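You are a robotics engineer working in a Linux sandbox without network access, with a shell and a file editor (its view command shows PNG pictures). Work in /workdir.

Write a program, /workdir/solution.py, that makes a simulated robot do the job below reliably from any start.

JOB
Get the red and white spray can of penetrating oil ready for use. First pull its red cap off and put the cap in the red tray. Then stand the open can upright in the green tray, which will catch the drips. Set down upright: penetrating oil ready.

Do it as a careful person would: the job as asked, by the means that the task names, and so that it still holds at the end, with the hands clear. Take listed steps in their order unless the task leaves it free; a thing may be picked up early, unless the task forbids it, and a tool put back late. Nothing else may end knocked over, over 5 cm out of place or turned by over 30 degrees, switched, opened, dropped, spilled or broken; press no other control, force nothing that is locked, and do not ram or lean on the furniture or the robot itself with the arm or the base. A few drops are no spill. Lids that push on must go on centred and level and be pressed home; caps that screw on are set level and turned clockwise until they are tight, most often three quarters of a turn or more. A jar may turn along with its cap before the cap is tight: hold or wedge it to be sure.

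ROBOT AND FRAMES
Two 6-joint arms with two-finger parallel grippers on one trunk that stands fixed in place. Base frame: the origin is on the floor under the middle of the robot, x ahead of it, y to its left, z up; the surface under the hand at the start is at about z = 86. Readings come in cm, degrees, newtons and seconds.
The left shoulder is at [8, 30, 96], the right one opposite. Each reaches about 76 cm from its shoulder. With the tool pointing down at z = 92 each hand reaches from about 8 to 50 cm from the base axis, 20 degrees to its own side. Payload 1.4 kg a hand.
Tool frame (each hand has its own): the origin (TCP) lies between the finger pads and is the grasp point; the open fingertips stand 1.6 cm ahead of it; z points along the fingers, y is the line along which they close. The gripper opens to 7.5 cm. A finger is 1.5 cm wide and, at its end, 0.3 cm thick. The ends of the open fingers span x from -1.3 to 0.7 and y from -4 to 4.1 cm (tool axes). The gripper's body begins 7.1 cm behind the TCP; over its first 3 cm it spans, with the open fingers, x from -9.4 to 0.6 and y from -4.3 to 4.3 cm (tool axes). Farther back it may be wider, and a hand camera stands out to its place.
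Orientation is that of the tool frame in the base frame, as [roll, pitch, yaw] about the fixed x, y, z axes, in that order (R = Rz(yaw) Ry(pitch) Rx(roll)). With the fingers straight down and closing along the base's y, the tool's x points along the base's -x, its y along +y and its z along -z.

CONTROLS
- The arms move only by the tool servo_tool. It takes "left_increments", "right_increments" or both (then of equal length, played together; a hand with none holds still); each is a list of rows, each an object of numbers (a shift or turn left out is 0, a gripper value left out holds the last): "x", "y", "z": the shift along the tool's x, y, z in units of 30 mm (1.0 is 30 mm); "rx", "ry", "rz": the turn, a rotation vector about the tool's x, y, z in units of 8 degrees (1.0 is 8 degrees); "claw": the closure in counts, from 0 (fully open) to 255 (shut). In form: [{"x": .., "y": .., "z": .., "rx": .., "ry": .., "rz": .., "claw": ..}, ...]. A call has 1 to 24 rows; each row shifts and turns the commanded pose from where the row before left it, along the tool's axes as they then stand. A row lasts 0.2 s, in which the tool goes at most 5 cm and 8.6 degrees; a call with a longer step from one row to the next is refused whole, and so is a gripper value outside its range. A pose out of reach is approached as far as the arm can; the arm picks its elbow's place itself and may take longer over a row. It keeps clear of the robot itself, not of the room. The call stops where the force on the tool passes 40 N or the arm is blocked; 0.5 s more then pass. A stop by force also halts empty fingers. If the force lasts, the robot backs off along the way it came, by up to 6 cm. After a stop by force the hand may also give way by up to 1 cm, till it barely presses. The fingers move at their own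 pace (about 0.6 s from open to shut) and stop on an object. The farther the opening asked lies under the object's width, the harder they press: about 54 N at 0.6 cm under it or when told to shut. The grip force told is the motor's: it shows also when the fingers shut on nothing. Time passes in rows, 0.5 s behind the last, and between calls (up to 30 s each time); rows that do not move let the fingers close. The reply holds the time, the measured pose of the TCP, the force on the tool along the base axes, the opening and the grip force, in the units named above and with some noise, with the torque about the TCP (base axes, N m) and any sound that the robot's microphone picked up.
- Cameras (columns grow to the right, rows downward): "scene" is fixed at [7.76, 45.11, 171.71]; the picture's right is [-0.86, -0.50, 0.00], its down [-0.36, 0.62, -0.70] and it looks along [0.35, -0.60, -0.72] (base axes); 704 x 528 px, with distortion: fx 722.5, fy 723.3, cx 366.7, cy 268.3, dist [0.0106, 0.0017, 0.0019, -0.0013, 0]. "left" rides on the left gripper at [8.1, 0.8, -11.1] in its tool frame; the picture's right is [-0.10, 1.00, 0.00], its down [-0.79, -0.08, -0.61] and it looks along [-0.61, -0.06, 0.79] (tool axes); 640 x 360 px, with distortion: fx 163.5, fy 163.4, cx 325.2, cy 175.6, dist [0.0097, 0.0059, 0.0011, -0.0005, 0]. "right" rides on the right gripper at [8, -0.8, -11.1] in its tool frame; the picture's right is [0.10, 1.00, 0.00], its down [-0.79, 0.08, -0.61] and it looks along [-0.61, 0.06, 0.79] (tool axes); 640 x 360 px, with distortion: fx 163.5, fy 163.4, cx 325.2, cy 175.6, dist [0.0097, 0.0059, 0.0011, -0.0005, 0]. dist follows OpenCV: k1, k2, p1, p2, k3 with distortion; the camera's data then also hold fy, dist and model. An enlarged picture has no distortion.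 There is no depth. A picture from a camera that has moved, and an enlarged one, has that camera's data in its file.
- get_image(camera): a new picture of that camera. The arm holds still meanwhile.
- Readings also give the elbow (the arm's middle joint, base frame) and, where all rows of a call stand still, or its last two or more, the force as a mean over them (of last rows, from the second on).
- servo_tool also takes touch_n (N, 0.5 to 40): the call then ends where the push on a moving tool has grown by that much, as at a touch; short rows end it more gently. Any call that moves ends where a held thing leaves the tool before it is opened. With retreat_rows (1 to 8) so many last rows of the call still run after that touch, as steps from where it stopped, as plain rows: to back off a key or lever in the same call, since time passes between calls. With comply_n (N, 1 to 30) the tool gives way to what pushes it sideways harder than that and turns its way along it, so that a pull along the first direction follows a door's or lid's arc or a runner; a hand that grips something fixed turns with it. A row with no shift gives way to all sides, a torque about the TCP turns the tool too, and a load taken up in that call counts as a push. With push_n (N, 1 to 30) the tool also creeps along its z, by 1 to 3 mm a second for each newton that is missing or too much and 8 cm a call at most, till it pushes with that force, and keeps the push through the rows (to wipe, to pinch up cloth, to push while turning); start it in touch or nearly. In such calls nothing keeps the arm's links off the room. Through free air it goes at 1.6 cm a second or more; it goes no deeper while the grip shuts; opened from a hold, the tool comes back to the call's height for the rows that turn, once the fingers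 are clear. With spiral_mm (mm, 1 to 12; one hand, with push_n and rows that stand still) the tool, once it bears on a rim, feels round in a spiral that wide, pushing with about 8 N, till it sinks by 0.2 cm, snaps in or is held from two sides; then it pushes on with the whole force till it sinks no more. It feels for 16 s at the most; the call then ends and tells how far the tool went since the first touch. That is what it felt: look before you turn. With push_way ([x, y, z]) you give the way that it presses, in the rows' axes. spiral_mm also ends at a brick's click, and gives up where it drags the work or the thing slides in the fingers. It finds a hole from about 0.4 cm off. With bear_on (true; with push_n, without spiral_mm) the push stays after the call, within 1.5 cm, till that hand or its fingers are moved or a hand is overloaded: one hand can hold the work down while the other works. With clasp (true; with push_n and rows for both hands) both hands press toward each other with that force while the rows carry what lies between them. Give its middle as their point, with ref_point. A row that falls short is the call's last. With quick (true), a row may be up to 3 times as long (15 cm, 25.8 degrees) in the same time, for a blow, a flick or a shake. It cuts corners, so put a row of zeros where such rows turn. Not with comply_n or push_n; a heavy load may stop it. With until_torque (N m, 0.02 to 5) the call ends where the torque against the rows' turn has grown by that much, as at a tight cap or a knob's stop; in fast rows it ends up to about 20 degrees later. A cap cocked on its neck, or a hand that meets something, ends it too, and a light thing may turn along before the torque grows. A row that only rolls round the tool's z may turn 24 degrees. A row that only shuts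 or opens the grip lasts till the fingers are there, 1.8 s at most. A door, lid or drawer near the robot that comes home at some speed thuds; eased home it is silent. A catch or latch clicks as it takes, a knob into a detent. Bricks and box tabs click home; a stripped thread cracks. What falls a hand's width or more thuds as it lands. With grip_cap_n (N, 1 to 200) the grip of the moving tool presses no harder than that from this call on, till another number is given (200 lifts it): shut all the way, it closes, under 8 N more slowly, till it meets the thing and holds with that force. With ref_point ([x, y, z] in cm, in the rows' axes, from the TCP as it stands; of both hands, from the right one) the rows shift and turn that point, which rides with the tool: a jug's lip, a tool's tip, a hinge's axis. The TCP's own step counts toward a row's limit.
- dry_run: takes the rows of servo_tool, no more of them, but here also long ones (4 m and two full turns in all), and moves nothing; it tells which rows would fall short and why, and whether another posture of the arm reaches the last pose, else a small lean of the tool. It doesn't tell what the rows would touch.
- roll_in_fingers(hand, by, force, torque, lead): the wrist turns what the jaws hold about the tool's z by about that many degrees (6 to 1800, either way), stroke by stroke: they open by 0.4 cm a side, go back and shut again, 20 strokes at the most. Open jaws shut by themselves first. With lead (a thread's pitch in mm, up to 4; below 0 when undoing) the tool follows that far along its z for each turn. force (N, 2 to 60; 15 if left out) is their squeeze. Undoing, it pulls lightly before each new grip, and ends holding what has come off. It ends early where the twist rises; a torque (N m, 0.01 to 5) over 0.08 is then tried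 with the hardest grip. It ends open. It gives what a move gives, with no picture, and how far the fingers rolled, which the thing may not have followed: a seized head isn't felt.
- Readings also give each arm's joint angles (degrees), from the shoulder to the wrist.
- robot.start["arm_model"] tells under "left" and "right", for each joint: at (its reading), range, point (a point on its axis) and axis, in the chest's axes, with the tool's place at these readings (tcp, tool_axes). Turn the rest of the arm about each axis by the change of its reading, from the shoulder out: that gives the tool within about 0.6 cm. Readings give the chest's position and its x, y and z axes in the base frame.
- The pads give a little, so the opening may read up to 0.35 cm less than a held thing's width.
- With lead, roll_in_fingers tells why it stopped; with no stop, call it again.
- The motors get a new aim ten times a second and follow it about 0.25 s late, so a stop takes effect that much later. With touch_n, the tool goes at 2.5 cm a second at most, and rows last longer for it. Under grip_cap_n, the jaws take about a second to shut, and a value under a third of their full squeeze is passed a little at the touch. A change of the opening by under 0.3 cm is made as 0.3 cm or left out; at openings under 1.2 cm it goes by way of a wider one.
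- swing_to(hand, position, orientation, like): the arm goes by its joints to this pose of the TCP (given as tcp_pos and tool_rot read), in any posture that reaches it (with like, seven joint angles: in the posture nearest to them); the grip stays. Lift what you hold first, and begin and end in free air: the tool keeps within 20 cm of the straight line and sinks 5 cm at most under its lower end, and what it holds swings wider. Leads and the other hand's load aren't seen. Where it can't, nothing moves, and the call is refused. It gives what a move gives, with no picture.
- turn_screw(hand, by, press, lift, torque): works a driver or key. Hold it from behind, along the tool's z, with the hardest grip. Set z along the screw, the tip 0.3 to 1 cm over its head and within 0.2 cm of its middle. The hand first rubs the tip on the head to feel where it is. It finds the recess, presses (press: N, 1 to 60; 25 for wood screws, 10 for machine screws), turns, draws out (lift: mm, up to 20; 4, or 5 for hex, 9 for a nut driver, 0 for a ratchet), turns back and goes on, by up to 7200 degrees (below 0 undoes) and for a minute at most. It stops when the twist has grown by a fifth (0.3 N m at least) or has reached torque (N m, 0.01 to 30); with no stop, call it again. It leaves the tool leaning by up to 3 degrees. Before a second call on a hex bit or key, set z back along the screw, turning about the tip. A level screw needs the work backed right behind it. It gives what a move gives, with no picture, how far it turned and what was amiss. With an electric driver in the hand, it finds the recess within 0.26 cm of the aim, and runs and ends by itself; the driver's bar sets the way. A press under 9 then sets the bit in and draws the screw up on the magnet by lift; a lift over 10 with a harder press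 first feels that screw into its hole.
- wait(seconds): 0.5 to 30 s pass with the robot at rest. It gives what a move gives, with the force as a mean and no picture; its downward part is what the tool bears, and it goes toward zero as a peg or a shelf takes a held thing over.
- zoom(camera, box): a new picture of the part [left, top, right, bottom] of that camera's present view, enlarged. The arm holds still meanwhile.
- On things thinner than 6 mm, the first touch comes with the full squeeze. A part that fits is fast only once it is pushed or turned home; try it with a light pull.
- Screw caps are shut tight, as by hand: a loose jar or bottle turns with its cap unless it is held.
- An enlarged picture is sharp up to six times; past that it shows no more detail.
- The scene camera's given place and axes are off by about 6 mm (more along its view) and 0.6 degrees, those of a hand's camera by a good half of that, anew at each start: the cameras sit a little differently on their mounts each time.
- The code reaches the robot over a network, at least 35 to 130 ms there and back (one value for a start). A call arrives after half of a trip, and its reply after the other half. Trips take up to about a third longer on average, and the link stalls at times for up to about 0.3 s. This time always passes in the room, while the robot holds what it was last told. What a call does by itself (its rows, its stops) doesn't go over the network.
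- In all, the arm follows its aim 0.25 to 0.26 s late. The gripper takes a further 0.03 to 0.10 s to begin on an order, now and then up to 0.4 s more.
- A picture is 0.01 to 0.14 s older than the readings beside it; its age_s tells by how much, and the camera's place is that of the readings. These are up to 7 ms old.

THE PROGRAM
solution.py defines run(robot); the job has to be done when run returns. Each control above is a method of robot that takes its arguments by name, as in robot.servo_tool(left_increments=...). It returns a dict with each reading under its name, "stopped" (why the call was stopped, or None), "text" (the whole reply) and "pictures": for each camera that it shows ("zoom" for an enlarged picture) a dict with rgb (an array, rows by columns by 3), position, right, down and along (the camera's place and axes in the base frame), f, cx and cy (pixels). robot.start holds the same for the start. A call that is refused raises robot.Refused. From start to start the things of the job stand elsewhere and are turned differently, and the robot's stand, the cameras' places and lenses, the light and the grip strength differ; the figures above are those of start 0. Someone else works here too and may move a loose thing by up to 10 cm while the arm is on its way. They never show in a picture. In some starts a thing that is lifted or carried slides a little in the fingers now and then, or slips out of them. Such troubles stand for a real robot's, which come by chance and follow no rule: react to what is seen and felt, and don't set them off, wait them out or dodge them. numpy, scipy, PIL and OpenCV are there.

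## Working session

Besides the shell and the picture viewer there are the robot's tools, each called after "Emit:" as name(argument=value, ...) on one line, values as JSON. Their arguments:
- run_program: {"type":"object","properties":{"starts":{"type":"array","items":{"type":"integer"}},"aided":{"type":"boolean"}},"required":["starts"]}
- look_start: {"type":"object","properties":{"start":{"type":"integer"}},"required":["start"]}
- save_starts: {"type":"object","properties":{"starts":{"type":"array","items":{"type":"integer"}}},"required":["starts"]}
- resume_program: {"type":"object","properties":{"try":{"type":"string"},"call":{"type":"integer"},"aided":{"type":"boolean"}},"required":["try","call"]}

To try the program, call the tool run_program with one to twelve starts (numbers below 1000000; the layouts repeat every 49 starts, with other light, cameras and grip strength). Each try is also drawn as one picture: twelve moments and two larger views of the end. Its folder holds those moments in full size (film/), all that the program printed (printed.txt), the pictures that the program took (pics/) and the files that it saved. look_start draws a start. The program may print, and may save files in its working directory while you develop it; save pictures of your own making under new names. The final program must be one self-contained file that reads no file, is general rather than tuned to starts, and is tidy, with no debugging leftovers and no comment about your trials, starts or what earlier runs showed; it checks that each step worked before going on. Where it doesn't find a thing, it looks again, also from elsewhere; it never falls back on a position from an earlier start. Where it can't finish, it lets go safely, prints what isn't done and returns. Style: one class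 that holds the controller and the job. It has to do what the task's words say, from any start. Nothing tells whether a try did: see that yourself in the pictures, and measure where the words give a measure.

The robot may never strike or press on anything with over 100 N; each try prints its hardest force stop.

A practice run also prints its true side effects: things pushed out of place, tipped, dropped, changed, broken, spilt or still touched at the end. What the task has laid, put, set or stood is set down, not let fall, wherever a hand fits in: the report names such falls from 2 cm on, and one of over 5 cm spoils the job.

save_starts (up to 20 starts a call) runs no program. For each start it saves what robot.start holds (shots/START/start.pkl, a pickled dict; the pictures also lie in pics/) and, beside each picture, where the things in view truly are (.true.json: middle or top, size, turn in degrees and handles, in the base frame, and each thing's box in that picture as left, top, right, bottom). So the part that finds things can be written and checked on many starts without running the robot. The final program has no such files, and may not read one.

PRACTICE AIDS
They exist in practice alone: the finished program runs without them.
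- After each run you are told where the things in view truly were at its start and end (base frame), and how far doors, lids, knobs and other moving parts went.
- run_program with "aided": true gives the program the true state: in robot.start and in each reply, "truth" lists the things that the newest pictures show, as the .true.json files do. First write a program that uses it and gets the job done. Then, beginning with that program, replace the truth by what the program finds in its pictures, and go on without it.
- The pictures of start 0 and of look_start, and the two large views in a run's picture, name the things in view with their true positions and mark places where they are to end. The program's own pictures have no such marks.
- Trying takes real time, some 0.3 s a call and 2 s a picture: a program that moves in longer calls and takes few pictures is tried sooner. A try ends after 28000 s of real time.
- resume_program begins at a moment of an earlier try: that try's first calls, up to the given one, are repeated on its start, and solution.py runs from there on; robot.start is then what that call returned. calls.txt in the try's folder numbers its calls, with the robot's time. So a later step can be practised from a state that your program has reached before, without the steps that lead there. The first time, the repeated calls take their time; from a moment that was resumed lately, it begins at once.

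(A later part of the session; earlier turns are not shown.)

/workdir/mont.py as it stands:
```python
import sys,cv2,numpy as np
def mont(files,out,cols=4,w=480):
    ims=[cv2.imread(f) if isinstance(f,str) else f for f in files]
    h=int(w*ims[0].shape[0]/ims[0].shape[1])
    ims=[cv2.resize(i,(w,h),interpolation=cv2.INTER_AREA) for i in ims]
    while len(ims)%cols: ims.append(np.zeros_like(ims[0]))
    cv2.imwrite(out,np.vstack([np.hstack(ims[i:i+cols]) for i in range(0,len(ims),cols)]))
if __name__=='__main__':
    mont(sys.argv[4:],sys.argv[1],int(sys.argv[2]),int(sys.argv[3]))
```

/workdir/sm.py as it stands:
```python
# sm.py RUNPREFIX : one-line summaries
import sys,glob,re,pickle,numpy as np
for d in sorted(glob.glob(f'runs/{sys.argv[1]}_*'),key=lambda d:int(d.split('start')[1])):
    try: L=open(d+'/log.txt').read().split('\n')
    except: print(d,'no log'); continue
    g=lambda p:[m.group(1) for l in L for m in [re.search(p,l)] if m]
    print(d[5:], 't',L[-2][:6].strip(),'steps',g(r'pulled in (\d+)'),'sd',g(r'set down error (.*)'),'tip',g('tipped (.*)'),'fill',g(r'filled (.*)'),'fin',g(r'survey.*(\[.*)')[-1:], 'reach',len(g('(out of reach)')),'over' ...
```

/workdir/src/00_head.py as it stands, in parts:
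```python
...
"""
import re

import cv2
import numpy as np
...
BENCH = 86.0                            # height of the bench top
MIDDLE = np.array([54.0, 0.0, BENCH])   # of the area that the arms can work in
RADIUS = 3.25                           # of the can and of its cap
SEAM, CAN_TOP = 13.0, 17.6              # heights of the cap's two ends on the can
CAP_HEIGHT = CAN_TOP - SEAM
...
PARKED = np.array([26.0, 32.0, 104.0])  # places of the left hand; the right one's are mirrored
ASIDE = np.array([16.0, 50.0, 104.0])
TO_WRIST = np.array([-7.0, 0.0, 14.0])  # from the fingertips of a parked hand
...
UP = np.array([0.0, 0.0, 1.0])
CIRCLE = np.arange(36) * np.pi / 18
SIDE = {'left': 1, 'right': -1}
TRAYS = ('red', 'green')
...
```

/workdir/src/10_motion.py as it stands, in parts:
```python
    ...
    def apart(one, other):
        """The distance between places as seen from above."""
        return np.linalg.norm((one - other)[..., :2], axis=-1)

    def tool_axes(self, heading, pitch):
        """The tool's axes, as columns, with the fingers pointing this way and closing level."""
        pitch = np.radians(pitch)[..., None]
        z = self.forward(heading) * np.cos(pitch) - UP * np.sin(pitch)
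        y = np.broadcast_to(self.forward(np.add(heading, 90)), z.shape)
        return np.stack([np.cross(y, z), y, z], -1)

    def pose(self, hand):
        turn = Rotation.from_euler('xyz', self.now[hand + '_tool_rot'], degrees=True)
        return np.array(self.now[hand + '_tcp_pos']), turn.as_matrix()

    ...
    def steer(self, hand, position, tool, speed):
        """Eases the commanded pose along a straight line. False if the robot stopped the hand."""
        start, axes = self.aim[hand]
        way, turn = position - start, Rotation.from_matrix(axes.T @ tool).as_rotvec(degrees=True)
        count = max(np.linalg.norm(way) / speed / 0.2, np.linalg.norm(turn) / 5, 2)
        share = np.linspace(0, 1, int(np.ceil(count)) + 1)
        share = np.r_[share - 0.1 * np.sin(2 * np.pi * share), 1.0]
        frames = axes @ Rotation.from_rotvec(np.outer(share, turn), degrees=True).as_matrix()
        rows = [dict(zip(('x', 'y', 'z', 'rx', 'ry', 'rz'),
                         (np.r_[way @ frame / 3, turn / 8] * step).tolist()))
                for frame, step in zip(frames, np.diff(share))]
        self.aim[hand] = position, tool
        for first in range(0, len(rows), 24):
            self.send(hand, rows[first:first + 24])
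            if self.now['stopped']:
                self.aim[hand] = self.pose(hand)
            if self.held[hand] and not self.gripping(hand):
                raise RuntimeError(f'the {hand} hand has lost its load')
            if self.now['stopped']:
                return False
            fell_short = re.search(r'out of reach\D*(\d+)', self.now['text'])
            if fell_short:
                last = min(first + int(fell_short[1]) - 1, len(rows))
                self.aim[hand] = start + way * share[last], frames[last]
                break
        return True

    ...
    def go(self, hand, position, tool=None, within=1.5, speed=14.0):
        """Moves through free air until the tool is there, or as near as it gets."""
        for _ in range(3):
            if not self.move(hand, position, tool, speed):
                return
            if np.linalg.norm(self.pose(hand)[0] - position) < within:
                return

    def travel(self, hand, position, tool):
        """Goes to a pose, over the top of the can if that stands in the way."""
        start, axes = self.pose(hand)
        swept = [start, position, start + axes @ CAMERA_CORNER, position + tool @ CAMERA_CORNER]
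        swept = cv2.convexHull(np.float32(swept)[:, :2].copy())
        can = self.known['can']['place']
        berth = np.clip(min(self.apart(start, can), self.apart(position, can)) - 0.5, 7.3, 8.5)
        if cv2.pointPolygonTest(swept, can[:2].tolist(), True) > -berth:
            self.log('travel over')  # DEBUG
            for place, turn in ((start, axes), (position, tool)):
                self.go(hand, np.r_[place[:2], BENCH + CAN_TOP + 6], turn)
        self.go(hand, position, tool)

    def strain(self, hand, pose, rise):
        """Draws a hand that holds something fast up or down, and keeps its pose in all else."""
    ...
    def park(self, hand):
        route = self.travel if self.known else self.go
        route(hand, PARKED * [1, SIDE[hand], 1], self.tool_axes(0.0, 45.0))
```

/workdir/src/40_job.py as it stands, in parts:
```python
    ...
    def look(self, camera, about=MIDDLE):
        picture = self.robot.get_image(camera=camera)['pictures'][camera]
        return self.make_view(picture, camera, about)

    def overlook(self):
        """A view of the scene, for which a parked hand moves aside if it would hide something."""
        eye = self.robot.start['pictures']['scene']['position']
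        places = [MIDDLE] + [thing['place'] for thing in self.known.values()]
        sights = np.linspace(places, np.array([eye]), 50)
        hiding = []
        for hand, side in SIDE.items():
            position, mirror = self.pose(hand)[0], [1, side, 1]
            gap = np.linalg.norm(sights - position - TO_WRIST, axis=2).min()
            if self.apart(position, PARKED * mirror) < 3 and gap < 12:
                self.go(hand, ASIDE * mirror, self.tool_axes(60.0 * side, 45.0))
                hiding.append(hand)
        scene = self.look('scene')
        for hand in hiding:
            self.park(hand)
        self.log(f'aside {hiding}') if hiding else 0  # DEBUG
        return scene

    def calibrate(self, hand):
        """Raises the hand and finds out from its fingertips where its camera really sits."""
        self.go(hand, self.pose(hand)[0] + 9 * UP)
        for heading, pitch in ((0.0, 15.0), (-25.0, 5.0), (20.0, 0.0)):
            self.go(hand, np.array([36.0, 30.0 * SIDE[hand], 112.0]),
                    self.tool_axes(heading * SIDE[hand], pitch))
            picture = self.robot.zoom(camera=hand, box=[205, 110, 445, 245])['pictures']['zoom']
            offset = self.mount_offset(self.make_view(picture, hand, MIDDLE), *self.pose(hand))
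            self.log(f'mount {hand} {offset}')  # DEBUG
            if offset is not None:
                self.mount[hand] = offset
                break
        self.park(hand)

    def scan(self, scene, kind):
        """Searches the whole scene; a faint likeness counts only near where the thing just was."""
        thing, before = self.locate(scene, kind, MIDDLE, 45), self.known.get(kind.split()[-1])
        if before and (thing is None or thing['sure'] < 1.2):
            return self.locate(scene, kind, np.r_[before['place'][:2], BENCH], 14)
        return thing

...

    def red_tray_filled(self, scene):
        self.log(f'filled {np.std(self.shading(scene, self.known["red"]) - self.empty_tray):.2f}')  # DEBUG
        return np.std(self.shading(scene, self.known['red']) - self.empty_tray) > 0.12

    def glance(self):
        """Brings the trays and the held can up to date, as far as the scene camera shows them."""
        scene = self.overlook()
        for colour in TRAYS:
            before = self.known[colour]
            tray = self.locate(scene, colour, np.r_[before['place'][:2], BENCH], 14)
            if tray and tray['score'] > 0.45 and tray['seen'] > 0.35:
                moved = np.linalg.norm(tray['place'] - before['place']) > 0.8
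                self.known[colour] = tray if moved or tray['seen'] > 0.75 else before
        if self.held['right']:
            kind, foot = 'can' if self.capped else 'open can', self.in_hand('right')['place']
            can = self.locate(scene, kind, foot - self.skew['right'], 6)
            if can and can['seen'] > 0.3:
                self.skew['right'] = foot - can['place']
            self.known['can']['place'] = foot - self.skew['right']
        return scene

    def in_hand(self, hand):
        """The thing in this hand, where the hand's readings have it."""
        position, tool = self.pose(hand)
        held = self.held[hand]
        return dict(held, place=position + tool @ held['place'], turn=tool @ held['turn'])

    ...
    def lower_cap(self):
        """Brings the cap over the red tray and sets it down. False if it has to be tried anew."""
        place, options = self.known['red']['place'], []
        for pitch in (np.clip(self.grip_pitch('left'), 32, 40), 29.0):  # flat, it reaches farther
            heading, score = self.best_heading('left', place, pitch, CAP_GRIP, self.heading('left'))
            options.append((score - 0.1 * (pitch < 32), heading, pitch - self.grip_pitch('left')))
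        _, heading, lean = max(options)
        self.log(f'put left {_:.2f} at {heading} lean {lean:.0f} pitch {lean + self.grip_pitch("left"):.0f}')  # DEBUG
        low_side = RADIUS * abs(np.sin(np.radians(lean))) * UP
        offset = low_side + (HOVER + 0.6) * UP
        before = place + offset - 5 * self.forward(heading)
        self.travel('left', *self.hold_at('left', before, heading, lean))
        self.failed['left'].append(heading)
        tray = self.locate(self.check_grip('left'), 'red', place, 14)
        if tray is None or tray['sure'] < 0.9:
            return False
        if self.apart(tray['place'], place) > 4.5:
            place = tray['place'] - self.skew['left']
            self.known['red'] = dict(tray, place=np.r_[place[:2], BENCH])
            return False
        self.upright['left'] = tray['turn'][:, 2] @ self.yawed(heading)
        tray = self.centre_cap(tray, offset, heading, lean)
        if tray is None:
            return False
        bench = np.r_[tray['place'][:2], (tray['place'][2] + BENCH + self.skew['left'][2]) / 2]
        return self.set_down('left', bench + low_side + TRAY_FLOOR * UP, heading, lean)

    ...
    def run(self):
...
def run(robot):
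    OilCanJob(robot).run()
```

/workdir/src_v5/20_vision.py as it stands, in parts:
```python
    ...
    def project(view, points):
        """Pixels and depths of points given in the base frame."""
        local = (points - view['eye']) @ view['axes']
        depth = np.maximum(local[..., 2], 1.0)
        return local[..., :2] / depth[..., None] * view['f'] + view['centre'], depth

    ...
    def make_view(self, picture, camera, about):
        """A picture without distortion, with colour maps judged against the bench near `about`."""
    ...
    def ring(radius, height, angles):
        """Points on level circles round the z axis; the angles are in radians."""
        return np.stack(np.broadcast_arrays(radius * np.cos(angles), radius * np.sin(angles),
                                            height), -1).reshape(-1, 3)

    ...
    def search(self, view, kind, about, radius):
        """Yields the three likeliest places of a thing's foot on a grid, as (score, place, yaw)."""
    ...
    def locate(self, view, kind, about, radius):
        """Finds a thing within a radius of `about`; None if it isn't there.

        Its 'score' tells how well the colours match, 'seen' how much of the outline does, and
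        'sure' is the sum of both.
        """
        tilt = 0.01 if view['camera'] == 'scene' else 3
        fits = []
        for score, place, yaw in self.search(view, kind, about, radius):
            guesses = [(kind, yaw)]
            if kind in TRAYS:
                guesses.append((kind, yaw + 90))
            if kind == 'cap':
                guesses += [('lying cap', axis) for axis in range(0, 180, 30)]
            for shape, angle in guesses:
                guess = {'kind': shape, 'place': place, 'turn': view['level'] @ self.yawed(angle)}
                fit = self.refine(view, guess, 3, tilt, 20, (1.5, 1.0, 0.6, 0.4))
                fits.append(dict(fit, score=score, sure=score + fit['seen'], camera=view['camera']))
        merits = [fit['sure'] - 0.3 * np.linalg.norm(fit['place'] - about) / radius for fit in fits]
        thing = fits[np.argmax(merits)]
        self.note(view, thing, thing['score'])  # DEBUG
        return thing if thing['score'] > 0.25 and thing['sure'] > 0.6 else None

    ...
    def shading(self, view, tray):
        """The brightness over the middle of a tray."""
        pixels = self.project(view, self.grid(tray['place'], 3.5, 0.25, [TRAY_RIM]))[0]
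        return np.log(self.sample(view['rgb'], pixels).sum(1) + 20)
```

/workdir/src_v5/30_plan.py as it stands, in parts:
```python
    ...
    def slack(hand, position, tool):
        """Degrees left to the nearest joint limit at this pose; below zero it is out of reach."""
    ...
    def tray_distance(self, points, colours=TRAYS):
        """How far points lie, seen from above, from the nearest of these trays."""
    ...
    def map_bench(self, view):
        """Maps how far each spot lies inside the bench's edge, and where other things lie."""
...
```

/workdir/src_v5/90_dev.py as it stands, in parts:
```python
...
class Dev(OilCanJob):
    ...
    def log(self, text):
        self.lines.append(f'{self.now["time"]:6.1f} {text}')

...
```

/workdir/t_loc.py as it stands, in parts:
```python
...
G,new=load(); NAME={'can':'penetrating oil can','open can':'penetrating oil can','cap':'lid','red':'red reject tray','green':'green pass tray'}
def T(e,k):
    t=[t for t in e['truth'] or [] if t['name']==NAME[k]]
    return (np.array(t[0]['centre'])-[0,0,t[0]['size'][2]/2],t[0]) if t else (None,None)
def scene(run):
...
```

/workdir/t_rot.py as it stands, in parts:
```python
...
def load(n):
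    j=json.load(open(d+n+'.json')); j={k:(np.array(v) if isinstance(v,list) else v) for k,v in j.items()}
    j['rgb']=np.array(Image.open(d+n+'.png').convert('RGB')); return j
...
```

```bash
cd /workdir && cat t_loc.py | head -30; python - <<'EOF'
import pickle
L=pickle.load(open('runs/043_start20370/log.pkl','rb'))
print(L[2]['truth'][:5])
for e in L[26:31]: print(e['tag'], e['read']['text'][-600:], '\n')
EOF
grep -h 'out of reach' runs/04[0-3]*/log.txt | cut -c1-420 | head -12; grep -l 'put left -[01].[5-9]\|put left -1' runs/*/log.txt
```

```text
# t_loc.py scene|hand RUNGLOB... : locate on logged pictures against truth
from off import *
import sys,glob,time
from multiprocessing import Pool
G,new=load(); NAME={'can':'penetrating oil can','open can':'penetrating oil can','cap':'lid','red':'red reject tray','green':'green pass tray'}
def T(e,k):
    t=[t for t in e['truth'] or [] if t['name']==NAME[k]]
    return (np.array(t[0]['centre'])-[0,0,t[0]['size'][2]/2],t[0]) if t else (None,None)
def scene(run):
    L=pickle.load(open(run+'/log.pkl','rb')); out=[]; off=None; capped=True; prev=None
    for i,e in enumerate(L):
        if e['cam']!='scene': continue
        R=e['read']; parked=R['left_tcp_pos'][0]<28 and R['right_tcp_pos'][0]<28
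        can=T(e,'can')[0]; lid=T(e,'cap')[0]
        if can is None: continue
        capped=lid is not None and np.linalg.norm(lid-can-[0,0,13])<.6
        key=(parked,tuple(can.round(0)),capped,tuple(np.round(R['left_tcp_pos'],-1)),tuple(np.round(R['right_tcp_pos'],-1)))
        if key==prev: continue
        prev=key
        J=new(); v=J.make_view(e['pic'],'scene',G['MIDDLE'])
        for k in ('can' if capped else 'open can','red','green'):
            p,t=T(e,k)
            if p is None or (not parked and k=='red'): continue
            if parked: f=J.locate(v,k,G['MIDDLE'],45)
            else: f=J.locate(v,k,np.r_[p[:2]+[1,-1],max(p[2],86) if p[2]>87 else 86],6 if 'can' in k else 14)
            if f is None: out.append((run[5:],i,k,parked,None,0,0)); continue
            d=(f['place']-p)[:2]
            if off is None: off=d
            out.append((run[5:],i,k,parked,np.linalg.norm(d-off),f['score'],f['seen']))
    return out
[{'name': 'penetrating oil can', 'centre': [42.0, -2.4, 94.1], 'size': [6.6, 6.6, 16.2], 'yaw': 102.0, 'tilt': 0, 'foot_top_z': [86.0, 102.1]}, {'name': 'good tray', 'top': [46.8, -22.1, 86.4], 'size': [10.4, 9.4], 'yaw': 10.0}, {'name': 'green pass tray', 'centre': [46.8, -22.1, 87.5], 'size': [11.0, 10.0, 3.0], 'yaw': 10.0, 'tilt': 0, 'foot_top_z': [86.0, 89.0]}, {'name': 'lid', 'centre': [42.0, -2.4, 101.3], 'size': [6.6, 6.6, 4.6], 'yaw': 102.0, 'tilt': 0, 'foot_top_z': [99.0, 103.6]}, {'name': 'red reject tray', 'centre': [35.4, 20.8, 87.5], 'size': [11.0, 10.0, 3.0], 'yaw': -94.0, 'tilt': 0, 'foot_top_z': [86.0, 89.0]}]
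132s eft_finger_gap: 6.48
left_grasp_force: 16.7
left_joint angles: [42.1, 33.3, 0.0, 90.5, -6.2, 105.8, 7.4]
left_elbow: [18.18, 18.9, 118.1]
right_tcp_pos: [26.04, -32.07, 103.72]
right_tool_rot: [-179.5, 44.7, -179.8]
right_contact_force: [-0.6, 1.6, -2.6]
right_moment: [0.02, -0.07, -0.01]
right_finger_gap: 7.5
right_grasp_force: 0.1
right_joint angles: [-9.6, -45.8, 0.0, 127.4, 54.0, 83.6, -7.0]
right_elbow: [-10.69, -27.18, 114.41]
left joints allow a turn about the tool's z of: [120.0, -110.0]
chest position: [-0.01, 0.0, 96.01]
chest axes: [[1.0, 0.0, 0.0], [0.0, 1.0, 0.0], [0.0, 0.0, 1.0]] 

138s left_finger_gap: 6.48
left_grasp_force: 16.7
left_joint angles: [0.8, 18.4, 0.0, 70.9, 73.3, 35.6, -68.8]
left_elbow: [16.31, 29.79, 121.1]
right_tcp_pos: [26.02, -32.07, 103.76]
right_tool_rot: [-179.5, 44.8, -179.8]
right_contact_force: [1.4, 2.8, -1.4]
right_moment: [0.02, -0.05, -0.02]
right_finger_gap: 7.5
right_grasp_force: 0.0
right_joint angles: [-9.7, -45.8, 0.0, 127.3, 54.0, 83.6, -7.0]
right_elbow: [-10.69, -27.18, 114.41]
left joints allow a turn about the tool's z of: [40.0, -200.0]
chest position: [-0.01, 0.0, 96.01]
chest axes: [[1.0, 0.0, 0.0], [0.0, 1.0, 0.0], [0.0, 0.0, 1.0]] 

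146s left_finger_gap: 6.48
left_grasp_force: 17.2
left_joint angles: [34.5, 57.6, 0.0, 47.0, 12.8, 89.8, -0.6]
left_elbow: [26.01, 16.19, 110.17]
right_tcp_pos: [26.04, -32.09, 103.79]
right_tool_rot: [-179.5, 44.9, -179.9]
right_contact_force: [1.3, 1.6, -1.2]
right_moment: [0.02, -0.08, -0.03]
right_finger_gap: 7.5
right_grasp_force: 0.0
right_joint angles: [-9.7, -45.8, 0.0, 127.3, 54.0, 83.6, -7.0]
right_elbow: [-10.7, -27.09, 114.4]
left joints allow a turn about the tool's z of: [120.0, -120.0]
chest position: [-0.01, 0.0, 96.01]
chest axes: [[1.0, 0.0, 0.0], [0.0, 1.0, 0.0], [0.0, 0.0, 1.0]] 

153s 02]
left_finger_gap: 6.48
left_grasp_force: 16.4
left_joint angles: [1.3, 18.1, 0.0, 72.8, 71.1, 35.6, -67.4]
left_elbow: [16.2, 29.79, 121.1]
right_tcp_pos: [26.04, -32.1, 103.83]
right_tool_rot: [-179.4, 44.9, -179.9]
right_contact_force: [0.8, 1.4, -0.3]
right_moment: [0.01, -0.05, -0.01]
right_finger_gap: 7.5
right_grasp_force: 0.2
right_joint angles: [-9.7, -45.8, 0.0, 127.2, 54.1, 83.6, -7.0]
right_elbow: [-10.7, -27.09, 114.4]
left joints allow a turn about the tool's z of: [50.0, -190.0]
chest position: [-0.01, 0.0, 96.01]
chest axes: [[1.0, 0.0, 0.0], [0.0, 1.0, 0.0], [0.0, 0.0, 1.0]] 

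161s 99, 21.28, 109.61]
left hand out of reach, approached as far as the arm can: row 2 (row 2: the arm is stretched; short by 1.0 cm and 0.0 degrees)
right_tcp_pos: [26.05, -32.11, 103.88]
right_tool_rot: [-179.4, 44.9, -179.9]
right_contact_force: [1.5, 0.8, 0.3]
right_moment: [0.01, -0.02, -0.06]
right_finger_gap: 7.5
right_grasp_force: 0.0
right_joint angles: [-9.8, -45.8, 0.0, 127.2, 54.1, 83.6, -7.0]
right_elbow: [-10.7, -27.09, 114.4]
left joints allow a turn about the tool's z of: [90.0, 0.0]
chest position: [-0.01, 0.0, 96.01]
chest axes: [[1.0, 0.0, 0.0], [0.0, 1.0, 0.0], [0.0, 0.0, 1.0]] 

 131.5 c106 r [59.03  8.36 96.  ] h95 p11 r-2 e[-0.07 -0.42 -1.86] L[0.19 0.29 1.27] F[-3. -2.  0.] gap 6.5 g57  ['right hand out of reach, approached as far as the arm can: row 2 (row 2: the arm is stretched; short by 1.5 cm and 4.0 degrees)']
 132.3 c107 r [58.95  8.28 96.  ] h94 p12 r-2 e[-0.15 -0.5  -1.86] L[0.21 0.22 1.86] F[-4. -2.  1.] gap 6.5 g56  ['right hand out of reach, approached as far as the arm can: row 1 (row 1: the arm is stretched; short by 0.9 cm and 2.0 degrees)']
 133.1 c108 r [58.93  8.3  96.08] h94 p11 r-2 e[-0.17 -0.48 -1.78] L[0.31 0.28 1.78] F[5. 3. 0.] gap 6.5 g57  ['right hand out of reach, approached as far as the arm can: row 1 (row 1: the arm is stretched; short by 0.9 cm and 2.0 degrees)']
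  43.3 c36 r [55.72  6.57 95.52] h101 p11 r1 e[-0.29 -0.2   1.16] L[0.53 0.18 0.71] F[-0.  0. -1.] gap 6.51 g59  ['right hand out of reach, approached as far as the arm can: row 1 (row 1: the arm is stretched; short by 0.4 cm and 0.0 degrees)']
   1.2 c1 l [49.71 29.75 93.59] h-1 p89 r-0 e[-0.11 -0.03 -3.93] F[-1. -0. -0.] gap 7.5 g0  ['left hand out of reach, approached as far as the arm can: row 3 (row 3: joint 4 at its end (1 is at the shoulder); short by 3.1 cm and 0.0 degrees)']
   1.9 c2 l [49.61 29.67 93.48] h-1 p89 r-0 e[-0.21 -0.11 -4.04] F[4. 0. 1.] gap 7.5 g0  ['left hand out of reach, approached as far as the arm can: row 1 (row 1: joint 4 at its end (1 is at the shoulder); short by 1.7 cm and 0.0 degrees)']
   2.7 c3 l [49.37 29.69 93.26] h-1 p90 r-0 e[-0.45 -0.09 -4.26] F[4. 1. 2.] gap 7.5 g0  ['left hand out of reach, approached as far as the arm can: row 1 (row 1: joint 4 at its end (1 is at the shoulder); short by 1.9 cm and 0.0 degrees)']
 119.3 c89 r [ 51.05  -1.08 101.25] h103 p21 r-2 e[-0.31  1.4   0.96] F[-7. -1. -1.] gap 7.5 g0  ['right hand out of reach, approached as far as the arm can: row 3 (row 3: joint 4 at its end (1 is at the shoulder); short by 1.5 cm and 3.0 degrees)']
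 120.3 c90 r [ 50.95  -1.69 100.29] h103 p23 r-1 e[-0.41  0.79  0.  ] F[ 1.  1. -0.] gap 7.5 g0  ['right hand out of reach, approached as far as the arm can: row 2 (row 2: joint 4 at its end (1 is at the shoulder); short by 0.9 cm and 2.0 degrees)']
 142.0 c102 l [ 60.42  -4.64 109.78] h-42 p26 r1 e[-2.47  4.23  0.18] L[ 2.55 -4.15 -0.06] F[-6.  3. -2.] gap 6.48 g17  ['left hand out of reach, approached as far as the arm can: row 10 (row 10: the arm is stretched; short by 2.1 cm and 3.0 degrees)']
 142.8 c103 l [ 60.39  -4.67 109.81] h-42 p26 r1 e[-2.5   4.2   0.21] L[ 2.39 -4.28 -0.31] F[-4.  3. -1.] gap 6.48 g17  ['left hand out of reach, approached as far as the arm can: row 1 (row 1: the arm is stretched; short by 2.4 cm and 3.0 degrees)']
 143.5 c104 l [ 60.43  -4.73 109.41] h-42 p26 r1 e[-2.46  4.14 -0.19] L[ 2.38 -4.19  0.06] F[-4.  2. -2.] gap 6.48 g17  ['left hand out of reach, approached as far as the arm can: row 1 (row 1: the arm is stretched; short by 2.4 cm and 3.0 degrees)']
runs/039_start18411/log.txt
runs/043_start20370/log.txt
```

```bash
cd /workdir && cat off.py && cat > t_whole.py <<'EOF'
# whole-bench tray search on every logged scene picture, with and without the cap masked
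from t_loc import *
import cv2
def mask(J,v,foot):
    px=J.project(v,foot+J.ring(G['RADIUS']+1,np.array([[-0.5],[G['CAP_HEIGHT']+.5]]),G['CIRCLE']))[0]
    red=v['red'].copy(); cv2.fillConvexPoly(red,cv2.convexHull(np.int32(px)),0); return dict(v,red=red)
def f(run):
    L=pickle.load(open(run+'/log.pkl','rb')); out=[]; last={}; prev=None
    for i,e in enumerate(L):
        for k in ('red','green','cap'):
            p=T(e,k)[0]
            if p is not None: last[k]=p
        if e['cam']!='scene' or len(last)<3: continue
        R=e['read']; key=(tuple(np.round(R['left_tcp_pos'],-1)),tuple(np.round(R['right_tcp_pos'],-1)),tuple(last['cap'].round()))
        if key==prev: continue
        prev=key
        J=new(); v=J.make_view(e['pic'],'scene',G['MIDDLE'])
        for name,k,view in (('red','red',v),('masked','red',mask(J,v,last['cap']) if last['cap'][2]>88 else None),('green','green',v)):
            if view is None: continue
            t0=time.time(); t=J.locate(view,k,G['MIDDLE'],45)
            out.append((run[5:],i,name,None if t is None else float(J.apart(t['place'],last[k])),0 if t is None else float(t['score']),0 if t is None else float(t['seen']),time.time()-t0))
    return out
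if __name__=='__main__':
    runs=[r[:-8] for r in sorted(glob.glob('runs/*/log.pkl'))]
    runs=list({r.split('start')[1]:r for r in runs}.values())
    res=sum(Pool(2).map(f,runs,1),[]); pickle.dump(res,open('v/whole.pkl','wb'))
    print(len(runs),len(res),np.mean([r[-1] for r in res]))
    for name in ('red','masked','green'):
        rs=[r for r in res if r[2]==name]; bad=sorted([r for r in rs if r[3] and r[3]>4],key=lambda r:-r[4]-r[5])
        print(name,len(rs),'none',sum(r[3] is None for r in rs),'bad',len(bad),[(r[0],r[1],round(r[3]),round(r[4],2),round(r[5],2)) for r in bad[:10]])
EOF
timeout 560 python t_whole.py
```

```text
import numpy as np,cv2,pickle,json
from scipy.spatial.transform import Rotation as Rot
np.set_printoptions(precision=2,suppress=True,linewidth=200)
def load(files=('00_head','10_motion','20_vision','25_calib','30_plan')):
    G={}; exec(''.join(open(f'src/{f}.py').read() for f in files),G)
    def new():
        J=G['OilCanJob'](type('R',(),{'start':{h+k:v for h in('left','right') for k,v in(('_tool_rot',[180,0,180]),('_tcp_pos',[0,0,0]))}})); J.mount={c:np.zeros(3) for c in('scene','left','right')}
        J.bench_tint={c:np.array([.21,.13,4.9]) for c in J.mount}; J.log=J.note=lambda *a:None
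        return J
    return G,new
def draw(J,view,items,scale=1,crop=None):
    im=(255*(view['rgb'][...,::-1]/255.)**.8).astype('u1'); im=cv2.resize(im,None,fx=scale,fy=scale,interpolation=cv2.INTER_CUBIC); U=[]
    for kind,f in items:
        if f is None: continue
        pts,found,n,clear=J.edge_points(view,kind,f['place'],f['turn'],.4)
        uv=J.project(view,f['place']+pts@f['turn'].T)[0]; U.append(uv)
        for a,b,c in zip(uv,found,clear):
            cv2.circle(im,tuple(((a+.5)*scale-.5).round().astype(int)),1,(0,255,255),-1)
            if c>.3: cv2.circle(im,tuple(((b+.5)*scale-.5).round().astype(int)),1,(255,0,0),-1)
    if crop and U:
        m=(np.vstack(U).min(0)+np.vstack(U).max(0))/2*scale; im=cv2.getRectSubPix(im,crop,(float(m[0]),float(m[1])))
    return im
55 1139 0.1835467855170487
red 435 none 6 bad 6 [('043_start20370', 15, 37, 0.7, 0.38), ('043_start20370', 10, 44, 0.64, 0.34), ('043_start20370', 2, 44, 0.63, 0.34), ('043_start20370', 3, 44, 0.63, 0.34), ('026_start6', 10, 10, 0.7, 0.24), ('026_start29', 10, 16, 0.55, 0.26)]
masked 269 none 7 bad 0 []
green 435 none 28 bad 3 [('041_start22', 15, 6, 0.56, 0.19), ('041_start22', 23, 6, 0.54, 0.19), ('041_start22', 27, 6, 0.53, 0.19)]
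```

```bash
cd /workdir && python - <<'EOF'
def sub(path, old, new, n=1):
    s = open(path).read()
    assert s.count(old) == n, (path, old, s.count(old))
    open(path, 'w').write(s.replace(old, new))
def between(path, first, nxt, new):
    s = open(path).read()
    a, b = s.index(first), s.index(nxt)
    assert a < b
    open(path, 'w').write(s[:a] + new + s[b:])
J, M, H = 'src/40_job.py', 'src/10_motion.py', 'src/00_head.py'

between(J, '    def overlook(self):', '    def calibrate(self', '''    def overlook(self):
        """A view of the scene, and one more with a parked hand aside if that may hide a thing."""
        scenes = [self.look('scene')]
        places = [MIDDLE] + [thing['place'] for thing in self.known.values()]
        sights = np.linspace(places, [scenes[0]['eye']], 50)
        for hand, side in SIDE.items():
            position, mirror = self.pose(hand)[0], [1, side, 1]
            gap = np.linalg.norm(sights - position - TO_WRIST, axis=2).min()
            if self.apart(position, PARKED * mirror) < 3 and gap < 12:
                self.log(f'aside {hand}')  # DEBUG
                self.go(hand, ASIDE * mirror, self.tool_axes(60.0 * side, 45.0))
                scenes.append(self.look('scene'))
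                self.park(hand)
        return scenes

''')

between(J, '    def scan(self', '    def red_tray_filled', '''    def without_cap(self, scene):
        """The view less the red of a raised cap, which from afar looks much like the red tray."""
        if self.capped:
            foot = self.known['can']['place'] + SEAM * UP
        elif self.held['left']:
            foot = self.in_hand('left')['place'] - self.skew['left']
        else:
            return scene
        ends = foot + self.ring(RADIUS + 1, np.array([[-0.5], [CAP_HEIGHT + 0.5]]), CIRCLE)
        outline = cv2.convexHull(np.int32(self.project(scene, ends)[0]))
        return dict(scene, red=cv2.fillConvexPoly(scene['red'].copy(), outline, 0))

    def clearest(self, views, kind, about, radius):
        """The surest fit of a thing in any of these views, or None."""
        fits = [self.locate(view, kind, about, radius) for view in views]
        return max(filter(None, fits), key=lambda fit: fit['sure'], default=None)

    def scan(self, scenes, kind):
        """Searches the whole bench; a faint likeness counts only near where the thing just was."""
        if kind == 'red':
            scenes = [self.without_cap(scene) for scene in scenes]
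        thing, before = self.clearest(scenes, kind, MIDDLE, 45), self.known.get(kind.split()[-1])
        if before and (thing is None or thing['sure'] < 1.2):
            return self.clearest(scenes, kind, np.r_[before['place'][:2], BENCH], 14)
        return thing

    def find(self, scenes, kind, enough):
        """Searches the whole bench for a thing, with the hand cameras too if need be."""
        found = self.scan(scenes, kind)
        if found and found['sure'] > enough:
            return found
        for hand in ('right', 'left'):
            self.go(hand, np.array([29.0, 24.0 * SIDE[hand], 107.0]),
                    self.tool_axes(-35.0 * SIDE[hand], 50.0))
            thing = self.locate(self.look(hand), kind, MIDDLE, 45)
            self.park(hand)
            if thing and thing['sure'] > 1.2 and abs(thing['place'][2] - BENCH) < 3.5:
                if found and self.apart(thing['place'], found['place']) < 5:
                    return found
                return dict(thing, place=np.r_[thing['place'][:2], BENCH])
        return found

    def survey(self):
        """With the hands parked, finds all things anew and sees how far the job has got."""
        scenes = self.overlook()
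        self.known.pop('cap', None)
        can = self.find(scenes, 'can' if self.capped else 'open can', 0.85)
        if can is None:
            raise RuntimeError('the can is not in sight')
        self.known['can'] = can
        if not self.cap_stowed and can['view']['camera'] == 'scene':
            redness = self.redness(can['view'], can, SEAM + np.array([1.0, 2.5, 4.0]))
            if redness < 0.15 or redness > 0.4:
                self.capped = redness > 0.4
        for colour in TRAYS:
            tray = self.find(scenes, colour, 0.85) or self.known.get(colour)
            if tray is None:
                raise RuntimeError(f'the {colour} tray is not in sight')
            self.known[colour] = tray
        self.map_bench(scenes[-1])
        self.can_stood = self.apart(can['place'], self.known['green']['place']) < 4
        if self.capped or self.empty_tray is None:
            self.empty_tray = self.shading(scenes[0], self.known['red'])
        if not self.capped and not (self.cap_stowed and self.red_tray_filled(scenes[0])):
            cap = self.find(scenes, 'cap', 1.2)
            if cap and cap['sure'] > 1.25 and self.tray_distance(cap['place'], ('red',)) > 1:
                self.known['cap'], self.cap_stowed = cap, False
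            elif self.red_tray_filled(scenes[0]):
                self.cap_stowed = True
            elif self.cap_stowed:
                print('The cap was left in the red tray, but cannot be made out there.')
        self.log(f'survey capped {self.capped} stowed {self.cap_stowed} stood {self.can_stood} {can["place"] - self.known["green"]["place"]}')  # DEBUG

''')

between(J, '    def glance(self', '    def in_hand(self', '''    def glance(self):
        """Brings the held can and the trays up to date, as far as the scene camera shows them."""
        scenes = self.overlook()
        if self.held['right']:
            kind, foot = 'can' if self.capped else 'open can', self.in_hand('right')['place']
            can = self.clearest(scenes, kind, foot - self.skew['right'], 6)
            if can and can['seen'] > 0.3:
                self.skew['right'] = foot - can['place']
            self.known['can']['place'] = foot - self.skew['right']
        for colour in TRAYS:
            before, tray = self.known[colour], self.scan(scenes, colour)
            if tray and tray['score'] > 0.45 and tray['seen'] > 0.35:
                moved = np.linalg.norm(tray['place'] - before['place']) > 0.8
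                self.known[colour] = tray if moved or tray['seen'] > 0.75 else before
        return scenes[0]

''')
sub('src/20_vision.py', "camera=view['camera']))", "view=view))")

sub(J, '''        _, heading, lean = max(options)
        self.log(f'put left {_:.2f} at''', '''        score, heading, lean = max(options)
        if score < -1.4:
            raise RuntimeError('the red tray is out of reach')
        self.log(f'put left {score:.2f} at''')
sub(J, '''        if self.apart(tray['place'], place) > 4.5:
            place = tray['place'] - self.skew['left']
            self.known['red'] = dict(tray, place=np.r_[place[:2], BENCH])
            return False
''', '''        if self.apart(tray['place'], place) > 4.5:
            if tray['sure'] > 1.2:
                place = tray['place'] - self.skew['left']
                self.known['red'] = dict(tray, place=np.r_[place[:2], BENCH])
            return False
''')

sub(M, '''        self.aim[hand] = position, tool
        for first''', '''        here, facing = self.pose(hand)
        self.aim[hand] = position, tool
        for first''')
sub(M, '''            fell_short = re.search(r'out of reach\\D*(\\d+)', self.now['text'])
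            if fell_short:
                last = min(first + int(fell_short[1]) - 1, len(rows))
                self.aim[hand] = start + way * share[last], frames[last]
                break
''', '''            if 'out of reach' in self.now['text']:      # the aim has got only as far as the hand
                there, turned = self.pose(hand)
                self.aim[hand] = start + there - here, turned @ facing.T @ axes
                break
''')
sub(H, "import re\n\n", "")
sub(M, '''            for place, turn in ((start, axes), (position, tool)):
                self.go(hand, np.r_[place[:2], BENCH + CAN_TOP + 6], turn)
''', '''            for place, turn in ((start, axes), (position, tool)):
                inward = np.linspace(place, PARKED * [1, SIDE[hand], 1], 30)[:9]
                inward[:, 2] = BENCH + CAN_TOP + 6      # a stretched arm cannot rise on the spot
                self.go(hand, inward[np.argmax(self.slack(hand, inward, turn) > 2)], turn)
''')
sub(M, "route = self.travel if self.known else self.go", "route = self.travel if 'can' in self.known else self.go")
EOF
./build.sh && awk 'length>100 && !/DEBUG/' src/[0-8]*.py; grep -n "\['camera'\]" src/*.py; cat t_moved.py | head -20; grep -h -B3 'SETBACK again' runs/*/log.txt | grep ' left red ' | awk '{print $3,$4,$(NF-9),$(NF-8),$(NF-7),$(NF-6),$(NF-5),$(NF-4),$(NF-3),$(NF-2),$(NF-1),$NF}' | head -30
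```

```text
1250 solution.py
src/20_vision.py:114:        heights = [0.0] if view['camera'] == 'scene' else np.linspace(-0.12, 0.12, 7) * distance
src/20_vision.py:242:        rise = 0.01 if view['camera'] == 'scene' else shift
src/20_vision.py:275:        tilt = 0.01 if view['camera'] == 'scene' else 3
src/40_job.py:86:        if not self.cap_stowed and can['view']['camera'] == 'scene':
import pickle,glob,numpy as np,sys
for run in sorted(glob.glob('runs/01[4-9]*')+glob.glob('runs/02[01]*')):
    try: L=pickle.load(open(run+'/log.pkl','rb'))
    except Exception: continue
    last={}; out=[]
    for e in L:
        names=[t['name'] for t in e['truth'] or []]
        for t in e['truth'] or []:
            n=t['name']
            if t.get('centre') is None or n=='lid' or n in('scorched ring','socket screw','spring clip') or names.count(n)>1: continue
            c=np.array(t['centre'])
            held=e['read']['right_finger_gap']<7.2
            if n in last and np.linalg.norm((c-last[n][0])[:2])>2 and not (n.startswith('penet') and (held or last[n][1])): out.append((n,e['tag'],(c-last[n][0]).round(1).tolist()))
            last[n]=(c,held)
    if out: print(run,out)
left red -3.3] seen 0.53 score 0.9 err [ 0.61 -2.15 0.06]
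left red 0.5 -1.3] seen 0.06 score None err [-7.16 3.37 2.74]
left red [-0.3 -0.1] seen 0.61 score 0.91 err [-0.2 -0.06 0.28]
left red 2.9] seen 0.01 score None err [ 0.4 0.68 -1.31]
left red 1.3] seen 0.01 score None err [ 1.31 0.11 -1.73]
left red -0.6] seen 0.01 score None err [ 0.75 0.41 -1.64]
left red -15.05 89.45] up [-0.8 0.5] seen 0.46 score 0.47 err
left red -20.15 89.54] up [-1.6 -0.5] seen 0.50 score 0.42 err
left red -16.52 89.35] up [-1.8 1.7] seen 0.00 score -0.0 err
left red -17.22 90.79] up [-2.2 1.2] seen 0.00 score -0.0 err
left red -15.82 89.63] up [-1.7 1.9] seen 0.00 score -0.0 err
```

```bash
cd /workdir && sed -i "s/tray = self.find(scenes, colour, 0.85) or self.known.get(colour)/tray = self.find(scenes, colour, 0.85)/" src/40_job.py && ./build.sh && sed -n 1,140p src/40_job.py | grep -n "self.find("
```

```text
1250 solution.py
82:        can = self.find(scenes, 'can' if self.capped else 'open can', 0.85)
91:            tray = self.find(scenes, colour, 0.85)
100:            cap = self.find(scenes, 'cap', 1.2)
```

Emit:
run_program(starts=[20370,20509,18411,22], aided=true)

```text
start 20370: the program ran to its end; ended at 199 s after 149 calls; force stops 0; side effects: none; picture: runs/044_start20370/film.png
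truly, at the start (base frame, cm): penetrating oil can middle [42.0, -2.4, 94.1], turned 102.0 degrees; reject tray top [35.4, 20.8, 86.4], turned -94.0 degrees; good tray top [46.8, -22.1, 86.4], turned 10.0 degrees; red reject tray middle [35.4, 20.8, 87.5], turned -94.0 degrees; green pass tray middle [46.8, -22.1, 87.5], turned 10.0 degrees; spring clip middle [63.2, 44.8, 86.6], turned 88.0 degrees; spring clip middle [65.0, 45.0, 86.6], turned -92.0 degrees; scorched ring middle [61.0, 11.0, 86.3], turned -90.0 degrees; spring clip middle [66.8, 44.8, 86.6], turned -87.0 degrees; yellow clip tray middle [65.0, 47.0, 87.5], turned -90.0 degrees; spring clip middle [63.2, 49.5, 86.6], turned -89.0 degrees; spring clip middle [68.6, 45.1, 86.6], turned 86.0 degrees; spring clip middle [65.0, 49.7, 86.6], turned -85.0 degrees; scorched ring middle [66.0, 9.8, 86.3], turned -90.0 degrees; spring clip middle [66.8, 49.2, 86.6], turned 91.0 degrees; air silencer middle [77.0, 33.0, 91.0], turned -90.0 degrees
truly, at the end (base frame, cm): penetrating oil can middle [47.8, -22.5, 94.5], turned 84.0 degrees; good tray top [47.1, -21.9, 86.4], turned 10.0 degrees; lid middle [37.1, 20.1, 88.7], turned 155.0 degrees; red reject tray middle [36.7, 20.7, 87.5], turned -95.0 degrees; green pass tray middle [47.1, -21.9, 87.5], turned 10.0 degrees; pliers middle [60.3, -33.2, 86.8], turned -80.0 degrees; insulating tape middle [62.0, -46.0, 86.9], turned -90.0 degrees; spring clip middle [63.2, 44.8, 86.6], turned 88.0 degrees; spring clip middle [63.2, 49.5, 86.6], turned -89.0 degrees; spring clip middle [65.0, 45.0, 86.6], turned -92.0 degrees; scorched ring middle [61.0, 11.0, 86.3], turned -90.0 degrees; hex key middle [61.0, -10.0, 86.2], turned -82.0 degrees
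truly, parts that move: blue release sleeve slides from 0 (shut) to 5 (open) mm: -0 at the start, -0 to -0 on the way, -0 at the end; throttle knob turns from -90 (shut) to 90 (open) degrees: 90 at the start, 90 to 90 on the way, 90 at the end; hand valve lever turns from -20 (shut) to 20 (open) degrees: -20 at the start, -20 to -20 on the way, -20 at the end; gauge plunger slides from 0 (shut) to 40 (open) mm: -0 at the start, -0 to -0 on the way, -0 at the end
Penetrating oil ready.

start 20509: the program ran to its end; ended at 224 s after 197 calls; force stops 0; side effects: none; picture: runs/044_start20509/film.png
truly, at the start (base frame, cm): penetrating oil can middle [47.7, 2.5, 94.1], turned 64.0 degrees; reject tray top [51.7, 15.1, 86.4], turned -10.0 degrees; good tray top [43.3, -16.6, 86.4], turned -92.0 degrees; green pass tray middle [43.3, -16.6, 87.5], turned -92.0 degrees; red reject tray middle [51.7, 15.1, 87.5], turned -10.0 degrees; scorched ring middle [66.0, 16.0, 86.3], turned -90.0 degrees; lid middle [47.7, 2.5, 101.3], turned 64.0 degrees; socket screw middle [63.5, 7.9, 86.5], turned -102.0 degrees; scorched ring middle [71.0, 14.8, 86.3], turned -90.0 degrees; hex key middle [66.0, -5.0, 86.2], turned -82.0 degrees; steel setting disc middle [75.0, -30.0, 86.5], turned -90.0 degrees; yellow clip tray middle [70.0, 52.0, 87.5], turned -90.0 degrees; socket screw middle [68.7, 5.4, 86.5], turned -66.0 degrees; socket screw middle [72.2, 9.8, 86.5], turned -21.0 degrees; spanner middle [72.0, -9.0, 86.4], turned -94.0 degrees; spring clip middle [73.6, 50.1, 86.6], turned 86.0 degrees
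truly, at the end (base frame, cm): penetrating oil can middle [43.7, -16.3, 94.5], turned 147.0 degrees; reject tray top [51.8, 14.9, 86.4], turned -10.0 degrees; good tray top [43.5, -16.2, 86.4], turned -92.0 degrees; green pass tray middle [43.5, -16.2, 87.5], turned -92.0 degrees; lid middle [52.2, 14.7, 88.7], turned 129.0 degrees; red reject tray middle [51.8, 14.9, 87.5], turned -10.0 degrees; pliers middle [65.3, -28.2, 86.8], turned -80.0 degrees
truly, parts that move: parts scale tare button slides from 0 (shut) to 2 (open) mm: -0 at the start, -0 to -0 on the way, -0 at the end; blue release sleeve slides from 0 (shut) to 5 (open) mm: -0 at the start, -0 to -0 on the way, -0 at the end
Setback: the load has slid in the right hand.
Penetrating oil ready.

start 18411: the program ran to its end; ended at 166 s after 129 calls; force stops 0; side effects: none; picture: runs/044_start18411/film.png
truly, at the start (base frame, cm): penetrating oil can middle [48.1, -2.8, 94.1], turned -100.0 degrees; reject tray top [72.1, 22.4, 86.4], turned -43.0 degrees; good tray top [62.1, -21.1, 86.4], turned -11.0 degrees; green pass tray middle [62.1, -21.1, 87.5], turned -11.0 degrees; lid middle [48.1, -2.8, 101.3], turned -100.0 degrees; red reject tray middle [72.1, 22.4, 87.5], turned -43.0 degrees; pliers middle [75.3, -33.2, 86.8], turned -80.0 degrees; hex key middle [76.0, -10.0, 86.2], turned -82.0 degrees; insulating tape middle [77.0, -46.0, 86.9], turned -90.0 degrees; scorched ring middle [76.0, 11.0, 86.3], turned -90.0 degrees; socket screw middle [73.5, 2.9, 86.5], turned -102.0 degrees; yellow clip tray middle [80.0, 47.0, 87.5], turned -90.0 degrees; spanner middle [82.0, -14.0, 86.4], turned -94.0 degrees
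truly, at the end (base frame, cm): penetrating oil can middle [62.5, -21.3, 94.5], turned -120.0 degrees; reject tray top [72.3, 22.6, 86.4], turned -43.0 degrees; good tray top [62.2, -21.1, 86.4], turned -11.0 degrees; green pass tray middle [62.2, -21.1, 87.5], turned -11.0 degrees
truly, parts that move: clip feeder switch turns from -22 (shut) to 22 (open) degrees: -22 at the start, -22 to -22 on the way, -22 at the end; throttle knob turns from -90 (shut) to 90 (open) degrees: 90 at the start, 90 to 90 on the way, 90 at the end; gauge plunger slides from 0 (shut) to 40 (open) mm: -0 at the start, -0 to -0 on the way, -0 at the end; parts scale tare button slides from 0 (shut) to 2 (open) mm: -0 at the start, -0 to -0 on the way, -0 at the end
Penetrating oil ready.

start 22: the program ran to its end; ended at 166 s after 138 calls; force stops 0; side effects: none; picture: runs/044_start22/film.png
truly, at the start (base frame, cm): penetrating oil can middle [64.6, 8.6, 94.1], turned -163.0 degrees; reject tray top [72.6, 21.7, 86.4], turned 47.0 degrees; good tray top [60.0, -15.5, 86.4], turned 72.0 degrees; green pass tray middle [60.0, -15.5, 87.5], turned 72.0 degrees; red reject tray middle [72.6, 21.7, 87.5], turned 47.0 degrees; lid middle [64.6, 8.6, 101.3], turned -163.0 degrees; pliers middle [85.3, -33.2, 86.8], turned -80.0 degrees
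truly, at the end (base frame, cm): penetrating oil can middle [60.3, -15.5, 94.5], turned -147.0 degrees; reject tray top [72.7, 21.7, 86.4], turned 47.0 degrees; good tray top [60.1, -15.4, 86.4], turned 72.0 degrees; green pass tray middle [60.1, -15.4, 87.5], turned 72.0 degrees
Penetrating oil ready.
```

```bash
cd /workdir && python sm.py 044; grep -h 'aside\|crowd\|SETBACK\|put left' runs/044_*/log.txt | tr '\n' ';'; echo; cat > ends.py <<'EOF'
# ends.py RUN : montage of the last scene picture of each try
import sys,glob,cv2
from mont import mont
ims=[]
for d in sorted(glob.glob(f'runs/{sys.argv[1]}_*'),key=lambda d:int(d.split('start')[1])):
    im=cv2.imread(sorted(glob.glob(d+'/pics/*_scene.png'))[-1])
    cv2.putText(im,d.split('start')[1],(8,30),0,1,(0,255,255),2); ims.append(im)
mont(ims,'v/a.png',min(len(ims),4),480)
EOF
python ends.py 044
```

```text
044_start22 t 166.3 steps ['8'] sd ['[ 0.3   0.41 -0.13]', '[ 0.38 -0.11  0.04]', '[ 0.62  0.12 -0.38]'] tip ['0.20 0.04 0.00 0.00 0.00'] fill ['0.37', '0.37'] fin ['[ 0.28 -0.18 -0.  ]'] reach 0 over 0 
044_start18411 t 165.7 steps ['8'] sd ['[ 0.22  0.39 -0.15]', '[ 0.3   0.12 -0.08]', '[ 0.41  0.29 -0.06]'] tip ['0.11 0.08 0.05 0.00 0.00'] fill ['0.23', '0.23'] fin ['[ 0.31 -0.35  0.  ]'] reach 0 over 0 
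044_start20370 t 199.2 steps ['5'] sd ['[0.08 0.4  0.88]', '[ 1.11 -0.57  0.06]', '[ 0.77  0.13 -0.02]'] tip ['1.00 0.08 0.00 0.00 0.00'] fill ['0.35', '0.36'] fin ['[ 0.54 -0.52  0.  ]'] reach 3 over 0 
044_start20509 t 224.2 steps ['3'] sd ['[0.26 0.41 1.51]', '[ 0.43 -0.4  -0.23]', '[0.95 0.26 0.36]'] tip ['0.69 0.00 0.00 0.00 0.00'] fill ['0.45', '0.44'] fin ['[-0.03 -0.02 -0.  ]'] reach 12 over 3 ['the load has slid in the right hand']
  98.3 crowd 34.7;  98.3 put left -0.22 at -10.0 lean 2 pitch 29;  16.5 aside left;  27.5 aside left;  44.9 aside left;  70.7 aside left; 113.3 crowd 19.3; 113.3 put left 0.34 at -65.0 lean 0 pitch 35; 136.0 aside left; 157.0 aside left; 165.7 aside left; 192.6 aside left;  33.6 SETBACK the load has slid in the right hand; 120.2 crowd 9.6; 141.5 put left -0.30 at -85.0 lean 0 pitch 35;  98.2 crowd 19.1;  98.2 put left -0.10 at -10.0 lean 2 pitch 29;
```

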